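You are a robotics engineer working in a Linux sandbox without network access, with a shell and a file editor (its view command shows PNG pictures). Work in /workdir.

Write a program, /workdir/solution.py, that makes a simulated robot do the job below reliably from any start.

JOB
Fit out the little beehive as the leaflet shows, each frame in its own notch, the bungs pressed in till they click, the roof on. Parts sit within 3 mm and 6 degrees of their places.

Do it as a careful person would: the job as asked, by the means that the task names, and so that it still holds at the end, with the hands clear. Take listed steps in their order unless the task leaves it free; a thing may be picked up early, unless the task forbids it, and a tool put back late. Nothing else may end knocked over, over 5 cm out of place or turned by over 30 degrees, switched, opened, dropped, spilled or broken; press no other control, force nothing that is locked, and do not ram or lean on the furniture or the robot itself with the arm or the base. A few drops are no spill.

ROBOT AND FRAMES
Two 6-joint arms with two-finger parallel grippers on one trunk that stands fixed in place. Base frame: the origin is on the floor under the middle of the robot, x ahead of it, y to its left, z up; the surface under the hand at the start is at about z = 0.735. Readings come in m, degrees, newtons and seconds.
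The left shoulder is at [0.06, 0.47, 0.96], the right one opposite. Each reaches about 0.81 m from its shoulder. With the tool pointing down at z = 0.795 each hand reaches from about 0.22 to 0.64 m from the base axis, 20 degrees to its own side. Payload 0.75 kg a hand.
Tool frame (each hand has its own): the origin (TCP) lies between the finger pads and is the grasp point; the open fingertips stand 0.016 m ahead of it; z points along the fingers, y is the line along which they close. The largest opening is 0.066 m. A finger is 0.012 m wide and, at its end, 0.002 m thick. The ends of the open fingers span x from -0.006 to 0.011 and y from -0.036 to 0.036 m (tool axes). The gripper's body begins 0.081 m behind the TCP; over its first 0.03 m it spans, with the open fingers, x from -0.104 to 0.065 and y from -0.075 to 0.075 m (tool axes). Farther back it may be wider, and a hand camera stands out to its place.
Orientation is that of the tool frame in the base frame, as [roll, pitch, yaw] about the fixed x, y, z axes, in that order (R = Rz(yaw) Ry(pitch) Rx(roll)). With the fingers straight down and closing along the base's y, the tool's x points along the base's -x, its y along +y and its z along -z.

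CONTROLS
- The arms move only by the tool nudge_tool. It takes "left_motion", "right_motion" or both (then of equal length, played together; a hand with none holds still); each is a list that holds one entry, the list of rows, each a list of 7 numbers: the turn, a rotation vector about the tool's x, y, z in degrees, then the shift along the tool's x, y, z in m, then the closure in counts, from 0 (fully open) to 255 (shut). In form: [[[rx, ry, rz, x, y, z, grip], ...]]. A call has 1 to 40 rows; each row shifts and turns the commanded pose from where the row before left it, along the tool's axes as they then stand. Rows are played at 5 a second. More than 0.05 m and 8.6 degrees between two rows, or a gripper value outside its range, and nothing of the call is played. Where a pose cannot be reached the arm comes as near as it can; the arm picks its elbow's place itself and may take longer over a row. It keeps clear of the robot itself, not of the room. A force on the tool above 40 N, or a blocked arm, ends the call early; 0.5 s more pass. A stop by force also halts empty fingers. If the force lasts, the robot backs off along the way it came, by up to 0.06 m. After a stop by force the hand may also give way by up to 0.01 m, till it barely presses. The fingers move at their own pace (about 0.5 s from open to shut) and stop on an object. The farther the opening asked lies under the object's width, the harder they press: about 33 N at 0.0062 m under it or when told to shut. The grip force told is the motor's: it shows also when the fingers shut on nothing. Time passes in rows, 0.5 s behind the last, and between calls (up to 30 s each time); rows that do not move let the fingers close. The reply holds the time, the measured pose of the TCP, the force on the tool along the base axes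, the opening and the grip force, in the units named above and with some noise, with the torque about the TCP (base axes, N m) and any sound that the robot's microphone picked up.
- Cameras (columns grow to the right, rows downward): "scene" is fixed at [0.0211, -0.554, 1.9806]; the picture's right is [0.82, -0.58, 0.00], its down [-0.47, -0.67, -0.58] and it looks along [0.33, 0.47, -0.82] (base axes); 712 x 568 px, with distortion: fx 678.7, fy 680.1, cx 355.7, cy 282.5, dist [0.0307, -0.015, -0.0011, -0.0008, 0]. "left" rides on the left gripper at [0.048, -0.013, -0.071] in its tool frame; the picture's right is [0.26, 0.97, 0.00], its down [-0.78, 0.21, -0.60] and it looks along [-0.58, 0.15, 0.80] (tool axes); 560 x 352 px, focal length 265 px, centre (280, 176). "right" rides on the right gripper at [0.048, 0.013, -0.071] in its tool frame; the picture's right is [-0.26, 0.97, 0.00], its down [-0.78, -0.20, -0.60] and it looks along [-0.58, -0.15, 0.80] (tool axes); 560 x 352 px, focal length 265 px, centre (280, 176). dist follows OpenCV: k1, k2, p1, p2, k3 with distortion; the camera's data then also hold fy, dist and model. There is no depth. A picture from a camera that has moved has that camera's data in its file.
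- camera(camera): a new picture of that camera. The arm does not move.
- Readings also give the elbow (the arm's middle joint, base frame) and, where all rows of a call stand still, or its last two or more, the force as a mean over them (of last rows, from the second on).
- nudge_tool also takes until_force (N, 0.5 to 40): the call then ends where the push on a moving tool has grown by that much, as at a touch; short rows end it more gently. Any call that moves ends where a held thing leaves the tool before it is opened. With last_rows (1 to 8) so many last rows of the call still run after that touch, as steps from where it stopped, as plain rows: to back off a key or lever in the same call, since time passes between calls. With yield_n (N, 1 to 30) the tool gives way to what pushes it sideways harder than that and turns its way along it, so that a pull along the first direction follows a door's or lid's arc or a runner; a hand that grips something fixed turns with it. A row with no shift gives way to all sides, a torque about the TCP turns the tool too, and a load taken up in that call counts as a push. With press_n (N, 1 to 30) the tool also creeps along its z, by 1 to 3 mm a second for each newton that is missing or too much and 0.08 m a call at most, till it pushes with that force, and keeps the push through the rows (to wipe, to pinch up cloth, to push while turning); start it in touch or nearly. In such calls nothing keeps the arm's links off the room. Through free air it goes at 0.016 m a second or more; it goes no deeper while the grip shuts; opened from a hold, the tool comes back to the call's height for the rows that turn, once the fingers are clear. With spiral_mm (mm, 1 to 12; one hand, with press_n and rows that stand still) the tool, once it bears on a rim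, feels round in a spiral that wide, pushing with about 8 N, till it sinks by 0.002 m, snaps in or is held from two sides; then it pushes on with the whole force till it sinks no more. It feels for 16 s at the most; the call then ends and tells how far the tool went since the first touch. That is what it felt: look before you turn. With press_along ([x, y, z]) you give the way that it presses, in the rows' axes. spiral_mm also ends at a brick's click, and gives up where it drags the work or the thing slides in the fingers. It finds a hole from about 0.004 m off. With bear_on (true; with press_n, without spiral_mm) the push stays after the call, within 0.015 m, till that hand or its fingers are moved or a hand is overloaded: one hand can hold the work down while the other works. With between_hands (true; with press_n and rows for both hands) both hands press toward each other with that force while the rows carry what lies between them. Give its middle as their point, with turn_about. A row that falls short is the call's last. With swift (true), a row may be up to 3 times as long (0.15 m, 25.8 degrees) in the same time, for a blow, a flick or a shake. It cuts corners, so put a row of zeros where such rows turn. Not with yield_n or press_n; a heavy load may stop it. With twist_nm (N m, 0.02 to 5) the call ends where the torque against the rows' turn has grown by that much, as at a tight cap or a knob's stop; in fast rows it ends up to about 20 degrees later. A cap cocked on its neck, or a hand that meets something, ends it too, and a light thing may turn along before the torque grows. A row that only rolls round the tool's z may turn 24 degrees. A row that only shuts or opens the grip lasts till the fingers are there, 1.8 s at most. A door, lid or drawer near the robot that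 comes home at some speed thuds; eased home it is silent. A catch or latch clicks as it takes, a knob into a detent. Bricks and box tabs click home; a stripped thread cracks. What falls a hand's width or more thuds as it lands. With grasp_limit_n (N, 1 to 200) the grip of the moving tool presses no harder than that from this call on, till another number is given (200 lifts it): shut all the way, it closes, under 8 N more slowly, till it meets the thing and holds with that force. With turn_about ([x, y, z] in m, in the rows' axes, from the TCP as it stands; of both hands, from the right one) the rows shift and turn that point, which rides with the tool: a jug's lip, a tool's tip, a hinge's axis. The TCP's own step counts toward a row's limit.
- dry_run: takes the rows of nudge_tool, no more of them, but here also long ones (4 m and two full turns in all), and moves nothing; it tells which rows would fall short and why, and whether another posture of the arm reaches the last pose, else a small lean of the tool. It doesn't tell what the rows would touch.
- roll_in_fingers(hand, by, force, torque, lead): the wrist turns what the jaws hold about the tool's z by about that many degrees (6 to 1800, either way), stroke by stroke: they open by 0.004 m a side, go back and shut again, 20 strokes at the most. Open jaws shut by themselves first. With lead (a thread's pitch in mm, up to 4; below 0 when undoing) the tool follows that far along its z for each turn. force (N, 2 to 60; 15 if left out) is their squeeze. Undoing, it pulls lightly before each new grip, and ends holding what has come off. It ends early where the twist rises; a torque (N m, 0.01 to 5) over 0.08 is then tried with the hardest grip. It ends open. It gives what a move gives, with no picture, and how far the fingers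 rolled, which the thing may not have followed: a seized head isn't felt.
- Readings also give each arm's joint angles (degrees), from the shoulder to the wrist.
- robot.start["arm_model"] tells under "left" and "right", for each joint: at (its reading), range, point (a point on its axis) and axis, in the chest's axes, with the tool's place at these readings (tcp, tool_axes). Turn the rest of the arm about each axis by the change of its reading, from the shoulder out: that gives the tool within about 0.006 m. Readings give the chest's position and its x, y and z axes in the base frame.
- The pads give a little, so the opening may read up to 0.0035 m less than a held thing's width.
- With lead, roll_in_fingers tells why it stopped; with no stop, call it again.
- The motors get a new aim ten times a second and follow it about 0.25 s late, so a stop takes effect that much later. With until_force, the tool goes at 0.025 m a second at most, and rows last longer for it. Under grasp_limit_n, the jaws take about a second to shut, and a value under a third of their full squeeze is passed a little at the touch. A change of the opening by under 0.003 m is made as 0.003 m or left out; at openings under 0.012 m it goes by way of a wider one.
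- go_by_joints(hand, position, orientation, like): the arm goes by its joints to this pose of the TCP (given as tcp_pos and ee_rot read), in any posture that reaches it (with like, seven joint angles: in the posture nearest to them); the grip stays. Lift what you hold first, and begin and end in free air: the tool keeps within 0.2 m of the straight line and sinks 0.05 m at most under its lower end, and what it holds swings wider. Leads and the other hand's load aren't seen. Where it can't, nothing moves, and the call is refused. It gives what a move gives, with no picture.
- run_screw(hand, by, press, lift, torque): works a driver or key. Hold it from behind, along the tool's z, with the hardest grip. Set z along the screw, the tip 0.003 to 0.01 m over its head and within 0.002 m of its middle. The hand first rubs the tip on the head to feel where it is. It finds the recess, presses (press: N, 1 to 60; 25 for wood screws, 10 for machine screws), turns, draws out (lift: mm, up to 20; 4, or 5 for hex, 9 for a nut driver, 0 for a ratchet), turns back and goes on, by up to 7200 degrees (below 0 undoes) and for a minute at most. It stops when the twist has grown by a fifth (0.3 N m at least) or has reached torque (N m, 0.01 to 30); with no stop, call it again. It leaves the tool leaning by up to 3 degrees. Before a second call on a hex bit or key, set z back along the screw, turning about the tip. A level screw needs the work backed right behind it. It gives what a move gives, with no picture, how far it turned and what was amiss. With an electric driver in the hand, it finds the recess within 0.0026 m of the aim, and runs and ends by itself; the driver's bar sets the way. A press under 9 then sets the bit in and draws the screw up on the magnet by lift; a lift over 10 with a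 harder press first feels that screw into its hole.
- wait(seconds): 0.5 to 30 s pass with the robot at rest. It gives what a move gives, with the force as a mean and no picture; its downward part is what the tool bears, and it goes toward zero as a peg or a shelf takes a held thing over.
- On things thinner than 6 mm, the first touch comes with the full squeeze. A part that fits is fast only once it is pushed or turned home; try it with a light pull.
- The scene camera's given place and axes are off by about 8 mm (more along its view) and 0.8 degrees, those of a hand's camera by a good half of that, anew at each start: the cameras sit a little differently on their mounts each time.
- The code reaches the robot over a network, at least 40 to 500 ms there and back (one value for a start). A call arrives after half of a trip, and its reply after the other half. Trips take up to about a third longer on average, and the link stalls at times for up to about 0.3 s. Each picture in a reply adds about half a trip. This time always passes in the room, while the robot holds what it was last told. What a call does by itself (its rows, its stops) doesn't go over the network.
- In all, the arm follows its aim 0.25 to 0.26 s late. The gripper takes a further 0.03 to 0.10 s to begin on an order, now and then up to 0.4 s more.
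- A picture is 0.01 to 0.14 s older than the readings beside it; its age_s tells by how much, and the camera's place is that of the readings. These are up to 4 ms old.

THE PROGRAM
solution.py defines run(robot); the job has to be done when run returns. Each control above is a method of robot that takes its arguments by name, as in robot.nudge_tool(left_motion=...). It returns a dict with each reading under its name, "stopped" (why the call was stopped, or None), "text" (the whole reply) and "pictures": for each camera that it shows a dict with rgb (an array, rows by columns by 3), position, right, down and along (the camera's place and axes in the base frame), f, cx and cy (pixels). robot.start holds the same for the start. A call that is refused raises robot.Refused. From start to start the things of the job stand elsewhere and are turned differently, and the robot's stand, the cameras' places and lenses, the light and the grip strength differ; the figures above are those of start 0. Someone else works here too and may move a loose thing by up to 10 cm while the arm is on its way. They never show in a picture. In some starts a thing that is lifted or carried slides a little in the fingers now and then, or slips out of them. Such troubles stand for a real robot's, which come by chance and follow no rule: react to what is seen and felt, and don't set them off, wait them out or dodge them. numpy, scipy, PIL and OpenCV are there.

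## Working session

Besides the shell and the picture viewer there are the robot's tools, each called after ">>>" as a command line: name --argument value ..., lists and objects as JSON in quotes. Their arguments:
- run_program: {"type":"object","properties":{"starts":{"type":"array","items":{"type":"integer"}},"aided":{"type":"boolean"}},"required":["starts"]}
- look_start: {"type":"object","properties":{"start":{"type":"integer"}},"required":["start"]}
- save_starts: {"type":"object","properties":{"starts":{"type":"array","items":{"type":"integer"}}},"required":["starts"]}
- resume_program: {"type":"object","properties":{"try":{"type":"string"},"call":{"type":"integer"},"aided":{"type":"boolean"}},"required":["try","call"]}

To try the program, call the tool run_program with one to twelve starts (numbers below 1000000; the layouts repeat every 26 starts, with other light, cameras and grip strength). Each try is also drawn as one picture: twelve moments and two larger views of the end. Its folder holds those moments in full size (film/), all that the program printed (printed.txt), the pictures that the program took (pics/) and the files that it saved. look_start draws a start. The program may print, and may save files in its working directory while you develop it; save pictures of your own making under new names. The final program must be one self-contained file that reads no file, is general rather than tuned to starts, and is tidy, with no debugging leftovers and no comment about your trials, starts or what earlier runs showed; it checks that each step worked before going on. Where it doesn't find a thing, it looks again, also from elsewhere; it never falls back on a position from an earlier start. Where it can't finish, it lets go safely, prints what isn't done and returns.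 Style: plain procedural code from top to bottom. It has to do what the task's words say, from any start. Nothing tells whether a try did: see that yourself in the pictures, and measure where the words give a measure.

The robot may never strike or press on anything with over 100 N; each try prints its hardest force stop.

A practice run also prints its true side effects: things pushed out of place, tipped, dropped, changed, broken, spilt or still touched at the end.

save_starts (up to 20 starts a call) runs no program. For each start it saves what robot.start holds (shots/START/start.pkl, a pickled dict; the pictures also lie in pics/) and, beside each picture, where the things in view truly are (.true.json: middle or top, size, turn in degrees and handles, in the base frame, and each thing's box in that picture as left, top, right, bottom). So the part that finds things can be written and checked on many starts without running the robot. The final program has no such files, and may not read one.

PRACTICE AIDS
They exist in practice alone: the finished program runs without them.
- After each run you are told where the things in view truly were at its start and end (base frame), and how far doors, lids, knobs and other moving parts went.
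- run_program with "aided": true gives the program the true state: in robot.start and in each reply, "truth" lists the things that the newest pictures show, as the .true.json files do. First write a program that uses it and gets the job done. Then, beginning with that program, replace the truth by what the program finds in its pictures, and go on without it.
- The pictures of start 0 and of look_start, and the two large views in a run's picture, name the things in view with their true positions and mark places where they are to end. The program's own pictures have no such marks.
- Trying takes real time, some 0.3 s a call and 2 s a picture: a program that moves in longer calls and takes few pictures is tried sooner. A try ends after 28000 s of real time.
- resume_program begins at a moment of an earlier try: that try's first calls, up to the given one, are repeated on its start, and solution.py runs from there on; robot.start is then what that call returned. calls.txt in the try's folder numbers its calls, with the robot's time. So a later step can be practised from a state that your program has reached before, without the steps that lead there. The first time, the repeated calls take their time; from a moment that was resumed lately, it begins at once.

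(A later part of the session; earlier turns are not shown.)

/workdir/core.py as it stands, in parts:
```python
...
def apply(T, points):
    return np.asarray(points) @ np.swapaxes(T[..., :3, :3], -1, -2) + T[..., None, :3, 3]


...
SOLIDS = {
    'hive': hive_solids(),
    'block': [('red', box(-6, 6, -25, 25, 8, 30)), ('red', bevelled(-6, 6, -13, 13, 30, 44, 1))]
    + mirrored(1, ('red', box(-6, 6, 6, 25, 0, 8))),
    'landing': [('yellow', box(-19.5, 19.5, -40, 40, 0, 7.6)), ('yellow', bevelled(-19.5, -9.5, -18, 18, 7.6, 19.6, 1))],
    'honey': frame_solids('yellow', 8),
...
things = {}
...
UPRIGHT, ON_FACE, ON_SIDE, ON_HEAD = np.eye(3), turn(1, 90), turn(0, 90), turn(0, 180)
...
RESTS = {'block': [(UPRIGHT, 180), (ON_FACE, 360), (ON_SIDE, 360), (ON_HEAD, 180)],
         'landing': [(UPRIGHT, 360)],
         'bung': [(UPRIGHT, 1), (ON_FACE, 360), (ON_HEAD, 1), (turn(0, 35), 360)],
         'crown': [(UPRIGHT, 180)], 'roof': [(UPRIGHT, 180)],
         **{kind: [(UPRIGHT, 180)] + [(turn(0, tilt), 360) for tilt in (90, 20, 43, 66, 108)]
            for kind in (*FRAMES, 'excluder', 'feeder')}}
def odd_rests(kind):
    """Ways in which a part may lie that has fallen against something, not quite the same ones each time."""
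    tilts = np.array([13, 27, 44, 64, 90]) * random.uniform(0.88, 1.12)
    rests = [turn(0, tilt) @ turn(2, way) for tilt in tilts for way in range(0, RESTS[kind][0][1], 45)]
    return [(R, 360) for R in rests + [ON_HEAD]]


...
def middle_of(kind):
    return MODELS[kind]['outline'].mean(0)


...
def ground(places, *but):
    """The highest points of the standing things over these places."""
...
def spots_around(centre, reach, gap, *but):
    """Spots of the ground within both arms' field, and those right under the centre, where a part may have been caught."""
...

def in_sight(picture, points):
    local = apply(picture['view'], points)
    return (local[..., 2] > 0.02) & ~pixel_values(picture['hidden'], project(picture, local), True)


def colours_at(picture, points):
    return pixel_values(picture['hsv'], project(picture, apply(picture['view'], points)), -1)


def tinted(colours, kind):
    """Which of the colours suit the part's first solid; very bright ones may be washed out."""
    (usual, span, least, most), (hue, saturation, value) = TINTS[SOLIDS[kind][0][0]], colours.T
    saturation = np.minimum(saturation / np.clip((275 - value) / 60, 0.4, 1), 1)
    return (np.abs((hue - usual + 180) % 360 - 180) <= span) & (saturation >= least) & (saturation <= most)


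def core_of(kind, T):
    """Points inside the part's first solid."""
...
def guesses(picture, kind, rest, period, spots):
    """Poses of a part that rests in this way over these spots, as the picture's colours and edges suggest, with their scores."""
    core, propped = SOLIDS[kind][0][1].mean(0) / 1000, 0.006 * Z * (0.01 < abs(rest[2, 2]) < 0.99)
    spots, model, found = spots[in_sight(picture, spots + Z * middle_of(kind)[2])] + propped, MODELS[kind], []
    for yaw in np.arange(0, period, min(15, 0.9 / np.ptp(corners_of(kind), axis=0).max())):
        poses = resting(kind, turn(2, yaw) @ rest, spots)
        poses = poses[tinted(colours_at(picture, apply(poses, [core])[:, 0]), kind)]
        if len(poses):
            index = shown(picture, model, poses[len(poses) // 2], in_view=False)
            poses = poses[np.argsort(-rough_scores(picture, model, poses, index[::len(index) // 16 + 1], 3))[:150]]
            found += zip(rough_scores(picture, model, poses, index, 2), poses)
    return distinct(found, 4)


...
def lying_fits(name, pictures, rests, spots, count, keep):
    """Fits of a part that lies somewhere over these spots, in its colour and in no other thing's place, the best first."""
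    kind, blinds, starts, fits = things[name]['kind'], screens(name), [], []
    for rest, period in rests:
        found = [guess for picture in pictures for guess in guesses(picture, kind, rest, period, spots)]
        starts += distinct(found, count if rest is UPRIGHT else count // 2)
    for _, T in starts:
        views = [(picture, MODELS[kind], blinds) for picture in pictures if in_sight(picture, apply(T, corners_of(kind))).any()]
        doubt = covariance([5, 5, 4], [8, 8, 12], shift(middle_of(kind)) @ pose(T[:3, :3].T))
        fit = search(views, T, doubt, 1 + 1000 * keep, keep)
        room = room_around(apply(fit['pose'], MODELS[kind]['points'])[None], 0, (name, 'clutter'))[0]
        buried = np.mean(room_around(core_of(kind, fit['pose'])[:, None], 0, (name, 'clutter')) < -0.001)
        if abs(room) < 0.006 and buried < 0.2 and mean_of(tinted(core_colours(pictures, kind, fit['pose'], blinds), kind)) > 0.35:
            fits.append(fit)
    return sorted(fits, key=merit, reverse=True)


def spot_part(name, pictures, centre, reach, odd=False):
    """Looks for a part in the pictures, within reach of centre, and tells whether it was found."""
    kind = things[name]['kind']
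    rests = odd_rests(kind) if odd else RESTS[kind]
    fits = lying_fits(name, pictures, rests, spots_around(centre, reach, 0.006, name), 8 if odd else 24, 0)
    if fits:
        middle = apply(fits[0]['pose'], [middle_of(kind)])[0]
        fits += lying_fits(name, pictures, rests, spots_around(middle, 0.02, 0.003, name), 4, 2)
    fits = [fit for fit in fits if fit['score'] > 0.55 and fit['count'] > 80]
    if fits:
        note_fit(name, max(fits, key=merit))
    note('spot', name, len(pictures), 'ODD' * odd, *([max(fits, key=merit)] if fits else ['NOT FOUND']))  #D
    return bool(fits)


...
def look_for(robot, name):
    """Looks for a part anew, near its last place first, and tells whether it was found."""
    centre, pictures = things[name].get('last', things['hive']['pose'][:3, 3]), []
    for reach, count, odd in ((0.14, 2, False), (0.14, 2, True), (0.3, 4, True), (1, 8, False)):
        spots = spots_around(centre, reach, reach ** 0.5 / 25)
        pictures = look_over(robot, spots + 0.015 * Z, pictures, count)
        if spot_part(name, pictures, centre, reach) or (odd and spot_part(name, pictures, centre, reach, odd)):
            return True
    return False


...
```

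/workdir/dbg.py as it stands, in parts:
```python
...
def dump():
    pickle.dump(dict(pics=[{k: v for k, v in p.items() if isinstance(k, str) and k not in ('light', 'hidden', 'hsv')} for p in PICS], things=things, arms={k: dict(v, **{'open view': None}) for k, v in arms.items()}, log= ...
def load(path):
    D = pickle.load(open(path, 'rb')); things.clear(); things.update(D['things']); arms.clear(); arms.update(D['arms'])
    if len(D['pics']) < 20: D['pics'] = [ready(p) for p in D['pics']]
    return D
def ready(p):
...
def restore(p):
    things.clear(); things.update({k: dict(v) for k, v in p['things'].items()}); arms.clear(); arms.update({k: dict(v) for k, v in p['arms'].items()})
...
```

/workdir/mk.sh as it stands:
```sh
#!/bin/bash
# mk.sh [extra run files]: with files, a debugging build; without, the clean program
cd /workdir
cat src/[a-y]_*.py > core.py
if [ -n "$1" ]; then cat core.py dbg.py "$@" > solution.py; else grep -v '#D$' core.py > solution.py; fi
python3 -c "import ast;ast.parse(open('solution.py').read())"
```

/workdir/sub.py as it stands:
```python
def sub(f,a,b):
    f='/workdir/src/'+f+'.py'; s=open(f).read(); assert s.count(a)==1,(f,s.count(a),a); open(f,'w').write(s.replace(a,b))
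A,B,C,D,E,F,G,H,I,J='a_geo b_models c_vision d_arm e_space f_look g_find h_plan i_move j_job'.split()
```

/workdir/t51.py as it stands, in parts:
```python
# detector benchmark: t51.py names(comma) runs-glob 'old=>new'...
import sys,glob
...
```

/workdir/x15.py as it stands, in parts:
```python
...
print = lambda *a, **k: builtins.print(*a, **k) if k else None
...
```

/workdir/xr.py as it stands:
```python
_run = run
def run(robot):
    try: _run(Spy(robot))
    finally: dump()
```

View /workdir/v/m.png

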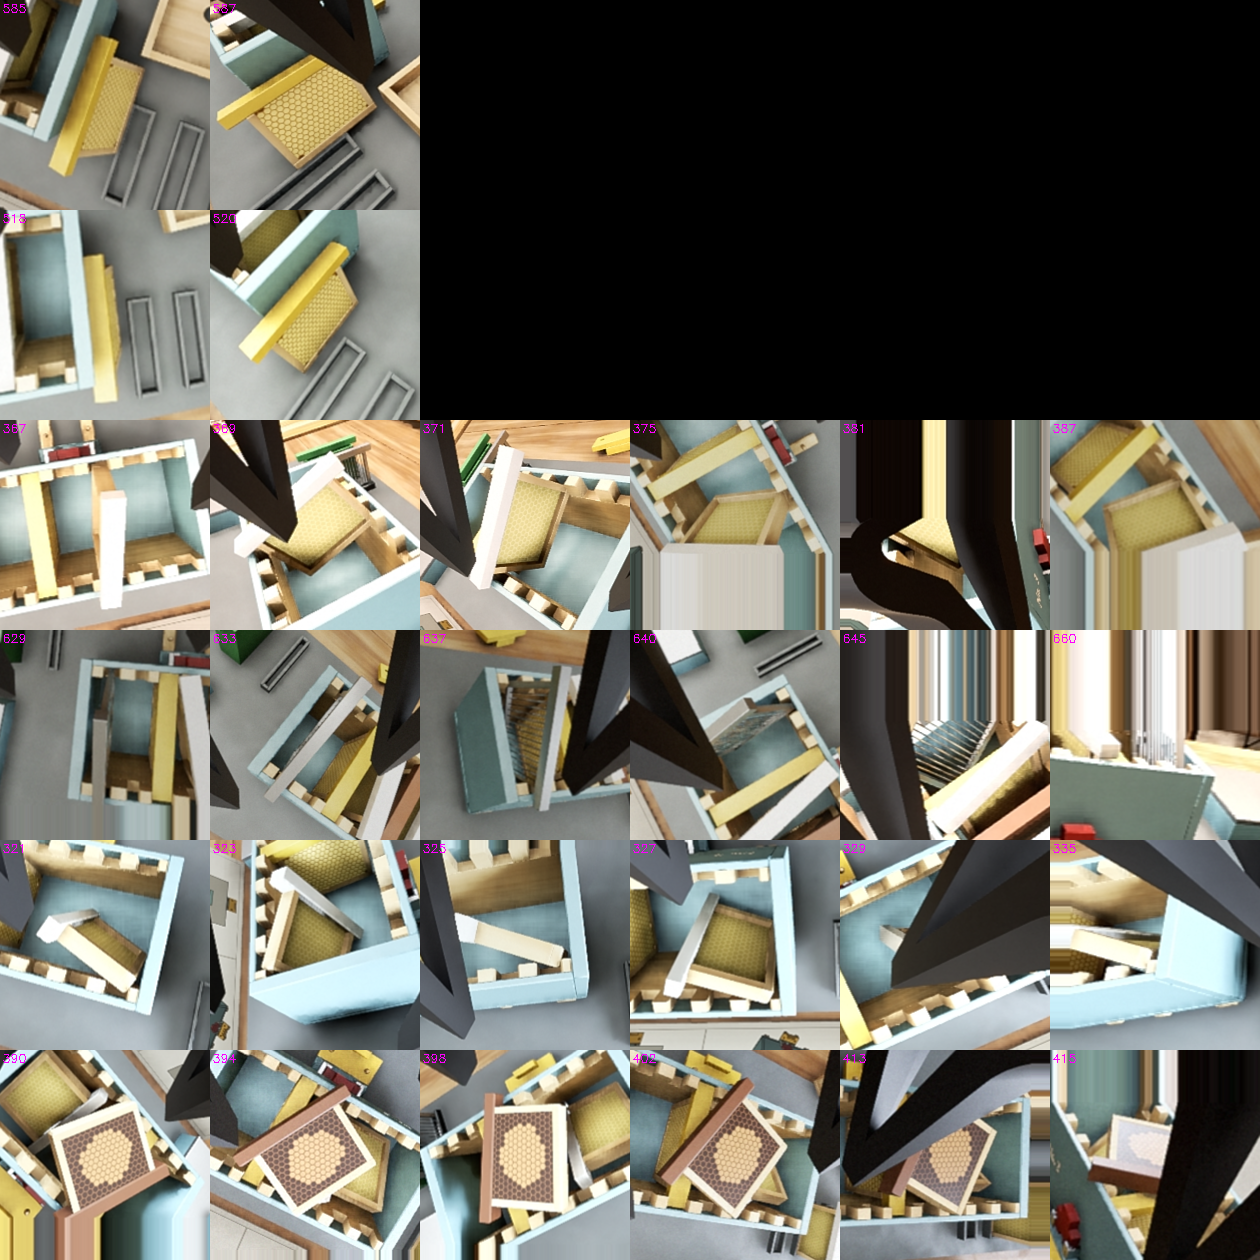

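```bash
cd /workdir && mkdir -p v/drop && cat > t85.py <<'E'
# extracts search episodes (4 or more pictures, or the first after a drop) with their truth
import pickle,glob,numpy as np,re
TRUE = dict(block='entrance', landing='landing', honey='honey', foundation='foundation', brood='brood', excluder='excluder', feeder='feeder', crown='crown', bung='bung', roof='roof')
for d in sorted(glob.glob('runs/045*')):
    D=pickle.load(open(d+'/log.pkl','rb')); seen={}
    for tag in dict.fromkeys(p['tag'] for p in D['pics']):
        P=[p for p in D['pics'] if p['tag']==tag][:8]; th=P[0]['things']; kind=th[tag[0]]['kind']
        T=[t for p in P for t in p['truth'] or []]; h=[u for u in T if u['name']=='mating hive box']
        if not h: continue
        a=np.radians(h[0]['yaw']+90); R=np.array([[np.cos(a),np.sin(a),0],[-np.sin(a),np.cos(a),0],[0,0,1]]); H=th['hive']['pose']
        C={tuple(t['centre']):t['tilt'] for t in T if TRUE[kind] in t['name']}
        C=[(H[:3,3]+H[:3,:3]@(R@(np.array(c)-[*h[0]['centre'][:2],.744])-[.0291,0,0]),tl) for c,tl in C.items()]
        others=[t['pose'][:3,3]+t['pose'][:3,2]*(.011 if kind=='bung' else .041) for n,t in th.items() if t['kind']==kind and t['pose'] is not None]
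        C=[c for c in C if all(np.linalg.norm(c[0]-o)>.015 for o in others)]
        if not C: continue
        key=(tag[0],C[0][1],tuple((C[0][0]*50).round()))
        if seen.get(key,(0,))[0]<min(len(P),4): seen[key]=(len(P),tag,P,C[0],seen.get(key,[0]*4+[th[tag[0]].get('last')])[4])
    for n,tag,P,c,last in seen.values():
        pickle.dump(dict(name=tag[0],pics=P,true=c,last=last),open('v/drop/%02d_%04d.pkl'%(int(d.split('start')[1]),tag[1]),'wb'))
E
python3 t85.py; ls v/drop | wc -l; cat > t86.py <<'E'
# drop benchmark: t86.py part/parts glob 'old=>new'...
import sys,glob
src=open('core.py').read()
for a in sys.argv[3:]:
    x,y=a.split('=>'); assert x in src,x; src=src.replace(x,y)
exec(src); exec(open('dbg.py').read())
N=[]
def note(*a): N.append(a)
i,n=map(int,sys.argv[1].split('/'))
class Out(Exception): pass
for f in sorted(sum((glob.glob('v/drop/%s.pkl'%g) for g in sys.argv[2].split(',')),[]))[i::n]:
    E=pickle.load(open(f,'rb')); restore(E['pics'][0]); name=E['name']; P=[ready(p) for p in E['pics']]; things[name]['last']=E['last']
    def look_over(robot,points,pictures,count):
        if len(pictures)+count>len(P): raise Out
        return P[:len(pictures)+count]
    t=time.time(); N.clear()
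    try: ok=look_for(None,name)
    except Out: ok=False
    T=things[name]['pose']; e=ok and np.linalg.norm(apply(T,[middle_of(things[name]['kind'])])[0]-E['true'][0])*1000
    tl=ok and np.degrees(np.arccos(T[2,2]))
    print('ok  ' if ok and e<10 and abs(tl-E['true'][1])<12 else 'WRONG' if ok else 'none',f[7:-4],name,'pics %d/%d'%(N[-1][2],len(P)),'tilt',E['true'][1],'away %.0f'%(np.hypot(*(E['true'][0]-E['last'])[:2])*1000),'%.0fs'%(time.time()-t),'err %.1f tilt %.0f score %.2f n %d'%(e,tl,N[-1][-1]['score'],N[-1][-1]['count']) if ok else '',flush=True)
E
python3 - <<'E'
from sub import *
sub(G,'''def spot_part(name, pictures, centre, reach, odd=False):
    """Looks for a part in the pictures, within reach of centre, and tells whether it was found."""
    kind = things[name]['kind']
    rests = odd_rests(kind) if odd else RESTS[kind]
    fits = lying_fits(name, pictures, rests, spots_around(centre, reach, 0.006, name), 8 if odd else 24, 0)
    if fits:
        middle = apply(fits[0]['pose'], [middle_of(kind)])[0]
        fits += lying_fits(name, pictures, rests, spots_around(middle, 0.02, 0.003, name), 4, 2)
    fits = [fit for fit in fits if fit['score'] > 0.55 and fit['count'] > 80]
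''','''def spot_part(name, pictures, centre, reach, fallen=False, least=0.55):
    """Looks for a part in the pictures, within reach of centre, and tells whether it was found."""
    kind, spots = things[name]['kind'], spots_around(centre, reach, 0.006, name)
    fits = lying_fits(name, pictures, RESTS[kind], spots, 24, 0)
    if fallen:
        fits += lying_fits(name, pictures, odd_rests(kind), np.vstack([spots, spots_in_hive(centre)]), 8, 0)
    if fits:
        T = max(fits, key=merit)['pose']
        spots = spots_around(apply(T, [middle_of(kind)])[0], 0.02, 0.003, name)
        fits += lying_fits(name, pictures, RESTS[kind] + [(T[:3, :3], 1)], spots, 4, 2)
    fits = [fit for fit in fits if fit['score'] > least and fit['count'] > 80]
''')
sub(G,"'ODD' * odd,","'ODD' * fallen,")
sub(G,'''in its colour and in no other thing's place, the best first."""''','''in its colour and in no other thing's place."""''')
sub(G,"    return sorted(fits, key=merit, reverse=True)\n","    return fits\n")
sub(G,'''    for reach, count, odd in ((0.14, 2, False), (0.14, 2, True), (0.3, 4, True), (1, 8, False)):
''','''    for reach, count, *manner in ((0.14, 2, False, 0.55), (0.14, 2, True), (0.3, 4, True), (1, 8, False)):
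''')
sub(G,'''        if spot_part(name, pictures, centre, reach) or (odd and spot_part(name, pictures, centre, reach, odd)):
''','''        if spot_part(name, pictures, centre, reach, *manner):
''')
sub(G,'''def in_sight(picture, points):''','''def spots_in_hive(centre):
    """Spots at all heights in the open hive, near the centre: a part may hang there by its rim."""
    grid = itertools.product(range(-54, 55, 6), range(-114, 115, 6), range(28, 125, 6))
    spots = apply(things['hive']['pose'], np.array(list(grid)) / 1000)
    spots = spots[np.linalg.norm((spots - centre)[:, :2], axis=1) < 0.06]
    return spots[spots[:, 2] > ground(spots, *(set(things) - {'hive', 'crown board'}))[:, 2]]


def in_sight(picture, points):''')
sub(G,'''        poses = poses[tinted(colours_at(picture, apply(poses, [core])[:, 0]), kind)]
''','''        if rest is not ON_HEAD:
            poses = poses[tinted(colours_at(picture, apply(poses, [core])[:, 0]), kind)]
''')
sub(G,'''    saturation = np.minimum(saturation / np.clip((275 - value) / 60, 0.4, 1), 1)
    return (np.abs((hue - usual + 180) % 360 - 180) <= span) & (saturation >= least) & (saturation <= most)
''','''    saturation = np.minimum(saturation / np.clip((275 - value) / 60, 0.4, 1), 1)
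    if SOLIDS[kind][0][0] == 'black':
        saturation = saturation * np.clip(value / 150, 0.3, 1)
    return (np.abs((hue - usual + 180) % 360 - 180) <= span) & (saturation >= least) & (saturation <= most)
''')
sub(G,'very bright ones may be washed out.','bright ones may be washed out, and black takes on a cast.')
E
./mk.sh xr.py; export OMP_NUM_THREADS=1; (timeout 560 python3 t86.py 0/2 '*' > v/a.txt & timeout 560 python3 t86.py 1/2 '*' > v/b.txt; wait); sort -k2 v/a.txt v/b.txt
```

```text
91
ok   00_0092 first bung pics 2/2 tilt 0 away 7 2s err 2.1 tilt 1 score 0.79 n 119
ok   00_0192 landing board pics 2/2 tilt 0 away 4 1s err 0.9 tilt 2 score 0.82 n 343
ok   00_0388 frame 3 pics 4/8 tilt 90 away 29 37s err 3.0 tilt 90 score 0.74 n 1538
ok   00_1472 frame 1 pics 2/2 tilt 0 away 88 5s err 1.2 tilt 1 score 0.78 n 515
ok   00_3048 feeder pics 2/2 tilt 0 away 2 4s err 3.3 tilt 1 score 0.64 n 414
ok   00_3059 queen excluder pics 2/2 tilt 88 away 24 5s err 3.7 tilt 88 score 0.67 n 580
ok   00_3304 queen excluder pics 2/2 tilt 4 away 10 5s err 6.4 tilt 5 score 0.66 n 315
ok   00_3562 queen excluder pics 2/2 tilt 88 away 50 5s err 4.3 tilt 94 score 0.69 n 556
ok   00_3759 crown board pics 2/2 tilt 8 away 3 3s err 1.6 tilt 7 score 0.71 n 1400
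ok   00_4378 second bung pics 2/2 tilt 0 away 1 2s err 4.0 tilt 2 score 0.84 n 112
ok   00_4565 roof pics 4/4 tilt 8 away 18 33s err 3.2 tilt 8 score 0.69 n 1440
ok   01_0079 entrance block pics 2/2 tilt 90 away 31 2s err 1.2 tilt 90 score 0.84 n 177
ok   01_0174 landing board pics 2/2 tilt 0 away 27 1s err 0.6 tilt 2 score 0.86 n 254
ok   01_0256 frame 5 pics 2/2 tilt 0 away 2 6s err 0.8 tilt 0 score 0.85 n 415
ok   01_0486 frame 1 pics 2/2 tilt 0 away 28 5s err 0.7 tilt 0 score 0.80 n 496
ok   01_0939 crown board pics 2/2 tilt 0 away 1 3s err 0.3 tilt 0 score 0.75 n 1450
ok   01_0962 first bung pics 2/2 tilt 92 away 22 2s err 2.6 tilt 91 score 0.81 n 110
ok   03_0157 landing board pics 2/2 tilt 0 away 17 1s err 1.1 tilt 1 score 0.83 n 255
ok   03_0166 first bung pics 2/2 tilt 0 away 18 2s err 1.4 tilt 2 score 0.78 n 114
ok   03_0250 frame 5 pics 2/2 tilt 0 away 1 5s err 1.1 tilt 2 score 0.88 n 353
ok   03_0583 frame 1 pics 2/2 tilt 24 away 20 5s err 1.0 tilt 22 score 0.78 n 537
ok   03_0693 queen excluder pics 2/2 tilt 10 away 8 6s err 4.2 tilt 6 score 0.77 n 401
ok   03_0775 feeder pics 2/2 tilt 0 away 2 6s err 0.9 tilt 0 score 0.84 n 667
ok   03_0863 crown board pics 2/2 tilt 0 away 1 2s err 1.2 tilt 1 score 0.83 n 1223
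ok   03_0918 first bung pics 2/8 tilt 180 away 102 2s err 1.1 tilt 179 score 0.75 n 134
ok   05_0079 entrance block pics 2/2 tilt 0 away 5 2s err 0.7 tilt 1 score 0.74 n 181
ok   05_0287 frame 4 pics 2/2 tilt 0 away 1 5s err 0.9 tilt 1 score 0.85 n 325
ok   05_0625 queen excluder pics 2/2 tilt 10 away 6 5s err 4.0 tilt 6 score 0.65 n 402
ok   05_0793 crown board pics 2/2 tilt 1 away 0 3s err 0.5 tilt 1 score 0.77 n 1361
ok   05_1162 roof pics 2/2 tilt 0 away 1 2s err 0.8 tilt 0 score 0.72 n 887
ok   07_0143 landing board pics 2/2 tilt 0 away 55 1s err 1.1 tilt 1 score 0.78 n 264
ok   07_0652 queen excluder pics 2/2 tilt 10 away 5 6s err 4.6 tilt 5 score 0.72 n 416
ok   07_0789 feeder pics 2/2 tilt 90 away 104 5s err 1.4 tilt 90 score 0.74 n 281
ok   11_0140 landing board pics 8/8 tilt 0 away 216 50s err 1.1 tilt 2 score 0.68 n 740
ok   11_0515 frame 1 pics 2/2 tilt 0 away 3 5s err 0.6 tilt 0 score 0.69 n 368
ok   11_0761 feeder pics 4/4 tilt 90 away 89 29s err 0.8 tilt 90 score 0.74 n 570
ok   11_0912 first bung pics 2/8 tilt 180 away 42 2s err 0.9 tilt 179 score 0.72 n 139
ok   11_1239 roof pics 2/2 tilt 1 away 4 2s err 1.4 tilt 1 score 0.72 n 844
ok   12_0179 landing board pics 4/4 tilt 158 away 104 17s err 1.9 tilt 159 score 0.82 n 360
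ok   12_0627 queen excluder pics 4/8 tilt 31 away 23 41s err 0.7 tilt 31 score 0.73 n 694
ok   12_0854 crown board pics 2/2 tilt 3 away 1 2s err 0.8 tilt 3 score 0.89 n 1128
ok   12_1843 crown board pics 2/2 tilt 0 away 1 2s err 2.1 tilt 0 score 0.81 n 1162
ok   12_2592 crown board pics 2/2 tilt 0 away 3 3s err 2.0 tilt 0 score 0.55 n 1313
none 00_0076 entrance block pics 4/4 tilt 121 away 104 12s 
none 00_0319 frame 4 pics 8/8 tilt 84 away 49 103s 
WRONG 00_2685 queen excluder pics 2/2 tilt 70 away 23 5s err 68.7 tilt 42 score 0.57 n 256
WRONG 00_3278 queen excluder pics 2/4 tilt 0 away 15 5s err 20.5 tilt 0 score 0.69 n 284
WRONG 00_3298 queen excluder pics 2/2 tilt 4 away 30 5s err 29.3 tilt 5 score 0.64 n 297
WRONG 00_3336 queen excluder pics 2/2 tilt 6 away 17 5s err 42.5 tilt 0 score 0.68 n 87
none 00_4213 crown board pics 8/8 tilt 0 away 24 129s 
WRONG 01_0603 queen excluder pics 2/4 tilt 42 away 9 4s err 73.1 tilt 31 score 0.77 n 140
none 01_0706 queen excluder pics 8/8 tilt 88 away 289 96s 
WRONG 01_0764 feeder pics 2/2 tilt 0 away 13 5s err 16.5 tilt 3 score 0.65 n 524
none 01_1179 roof pics 8/8 tilt 180 away 173 112s 
WRONG 03_0078 entrance block pics 2/2 tilt 103 away 45 2s err 6.2 tilt 90 score 0.70 n 148
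none 07_0416 frame 3 pics 8/8 tilt 86 away 73 72s 
none 07_1117 second bung pics 8/8 tilt 51 away 92 20s 
WRONG 12_0506 frame 2 pics 2/2 tilt 0 away 74 5s err 75.9 tilt 1 score 0.83 n 350
none 12_2840 roof pics 8/8 tilt 153 away 121 116s 
```

```bash
cd /workdir && ls && wc -l src/* && cat mk.sh && ls runs | tail -20
```

```text
bundle.py
core.py
dbg.py
dyn.py
dyn2.py
dyn3.py
ev.py
explore_head.py
fing.py
head2.py
head3.py
k0.py
kin.py
mk.sh
models.py
mont.py
pfit.py
pics
plot.py
runs
shots
show.py
solution.py
src
start0
sub.py
t1.py
t10.py
t11.py
t12.py
t13.py
t14.py
t15.py
t16.py
t17.py
t18.py
t19.py
t2.py
t20.py
t21.py
t22.py
t23.py
t24.py
t25.py
t26.py
t27.py
t28.py
t3.py
t30.py
t31.py
t32.py
t33.py
t34.py
t35.py
t36.py
t37.py
t38.py
t4.py
t40.py
t41.py
t42.py
t43.py
t44.py
t45.py
t46.py
t47.py
t48.py
t49.py
t5.py
t50.py
t51.py
t52.py
t53.py
t54.py
t55.py
t56.py
t57.py
t58.py
t59.py
t6.py
t60.py
t61.py
t62.py
t63.py
t64.py
t65.py
t66.py
t67.py
t68.py
t69.py
t7.py
t70.py
t71.py
t72.py
t73.py
t74.py
t75.py
t76.py
t8.py
t80.py
t81.py
t82.py
t83.py
t84.py
t85.py
t86.py
t9.py
tr.py
truth.py
v
vis.py
vw.py
x1.py
x10.py
x11.py
x12.py
x13.py
x13a.py
x14.py
x15.py
x2.py
x3.py
x4.py
x5.py
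x6.py
x7.py
x8.py
x9.py
xr.py
zoom.py
   87 src/a_geo.py
  156 src/b_models.py
  175 src/c_vision.py
  169 src/d_arm.py
  134 src/e_space.py
  161 src/f_look.py
  335 src/g_find.py
  227 src/h_plan.py
  326 src/i_move.py
  152 src/j_job.py
 1922 total
#!/bin/bash
# mk.sh [extra run files]: with files, a debugging build; without, the clean program
cd /workdir
cat src/[a-y]_*.py > core.py
if [ -n "$1" ]; then cat core.py dbg.py "$@" > solution.py; else grep -v '#D$' core.py > solution.py; fi
python3 -c "import ast;ast.parse(open('solution.py').read())"
043_start79
043_start82
043_start83
043_start85
043_start86
043_start88
043_start89
043_start90
043_start92
043_start93
043_start95
044_start88
045_start0
045_start1
045_start11
045_start12
045_start17
045_start3
045_start5
045_start7
```

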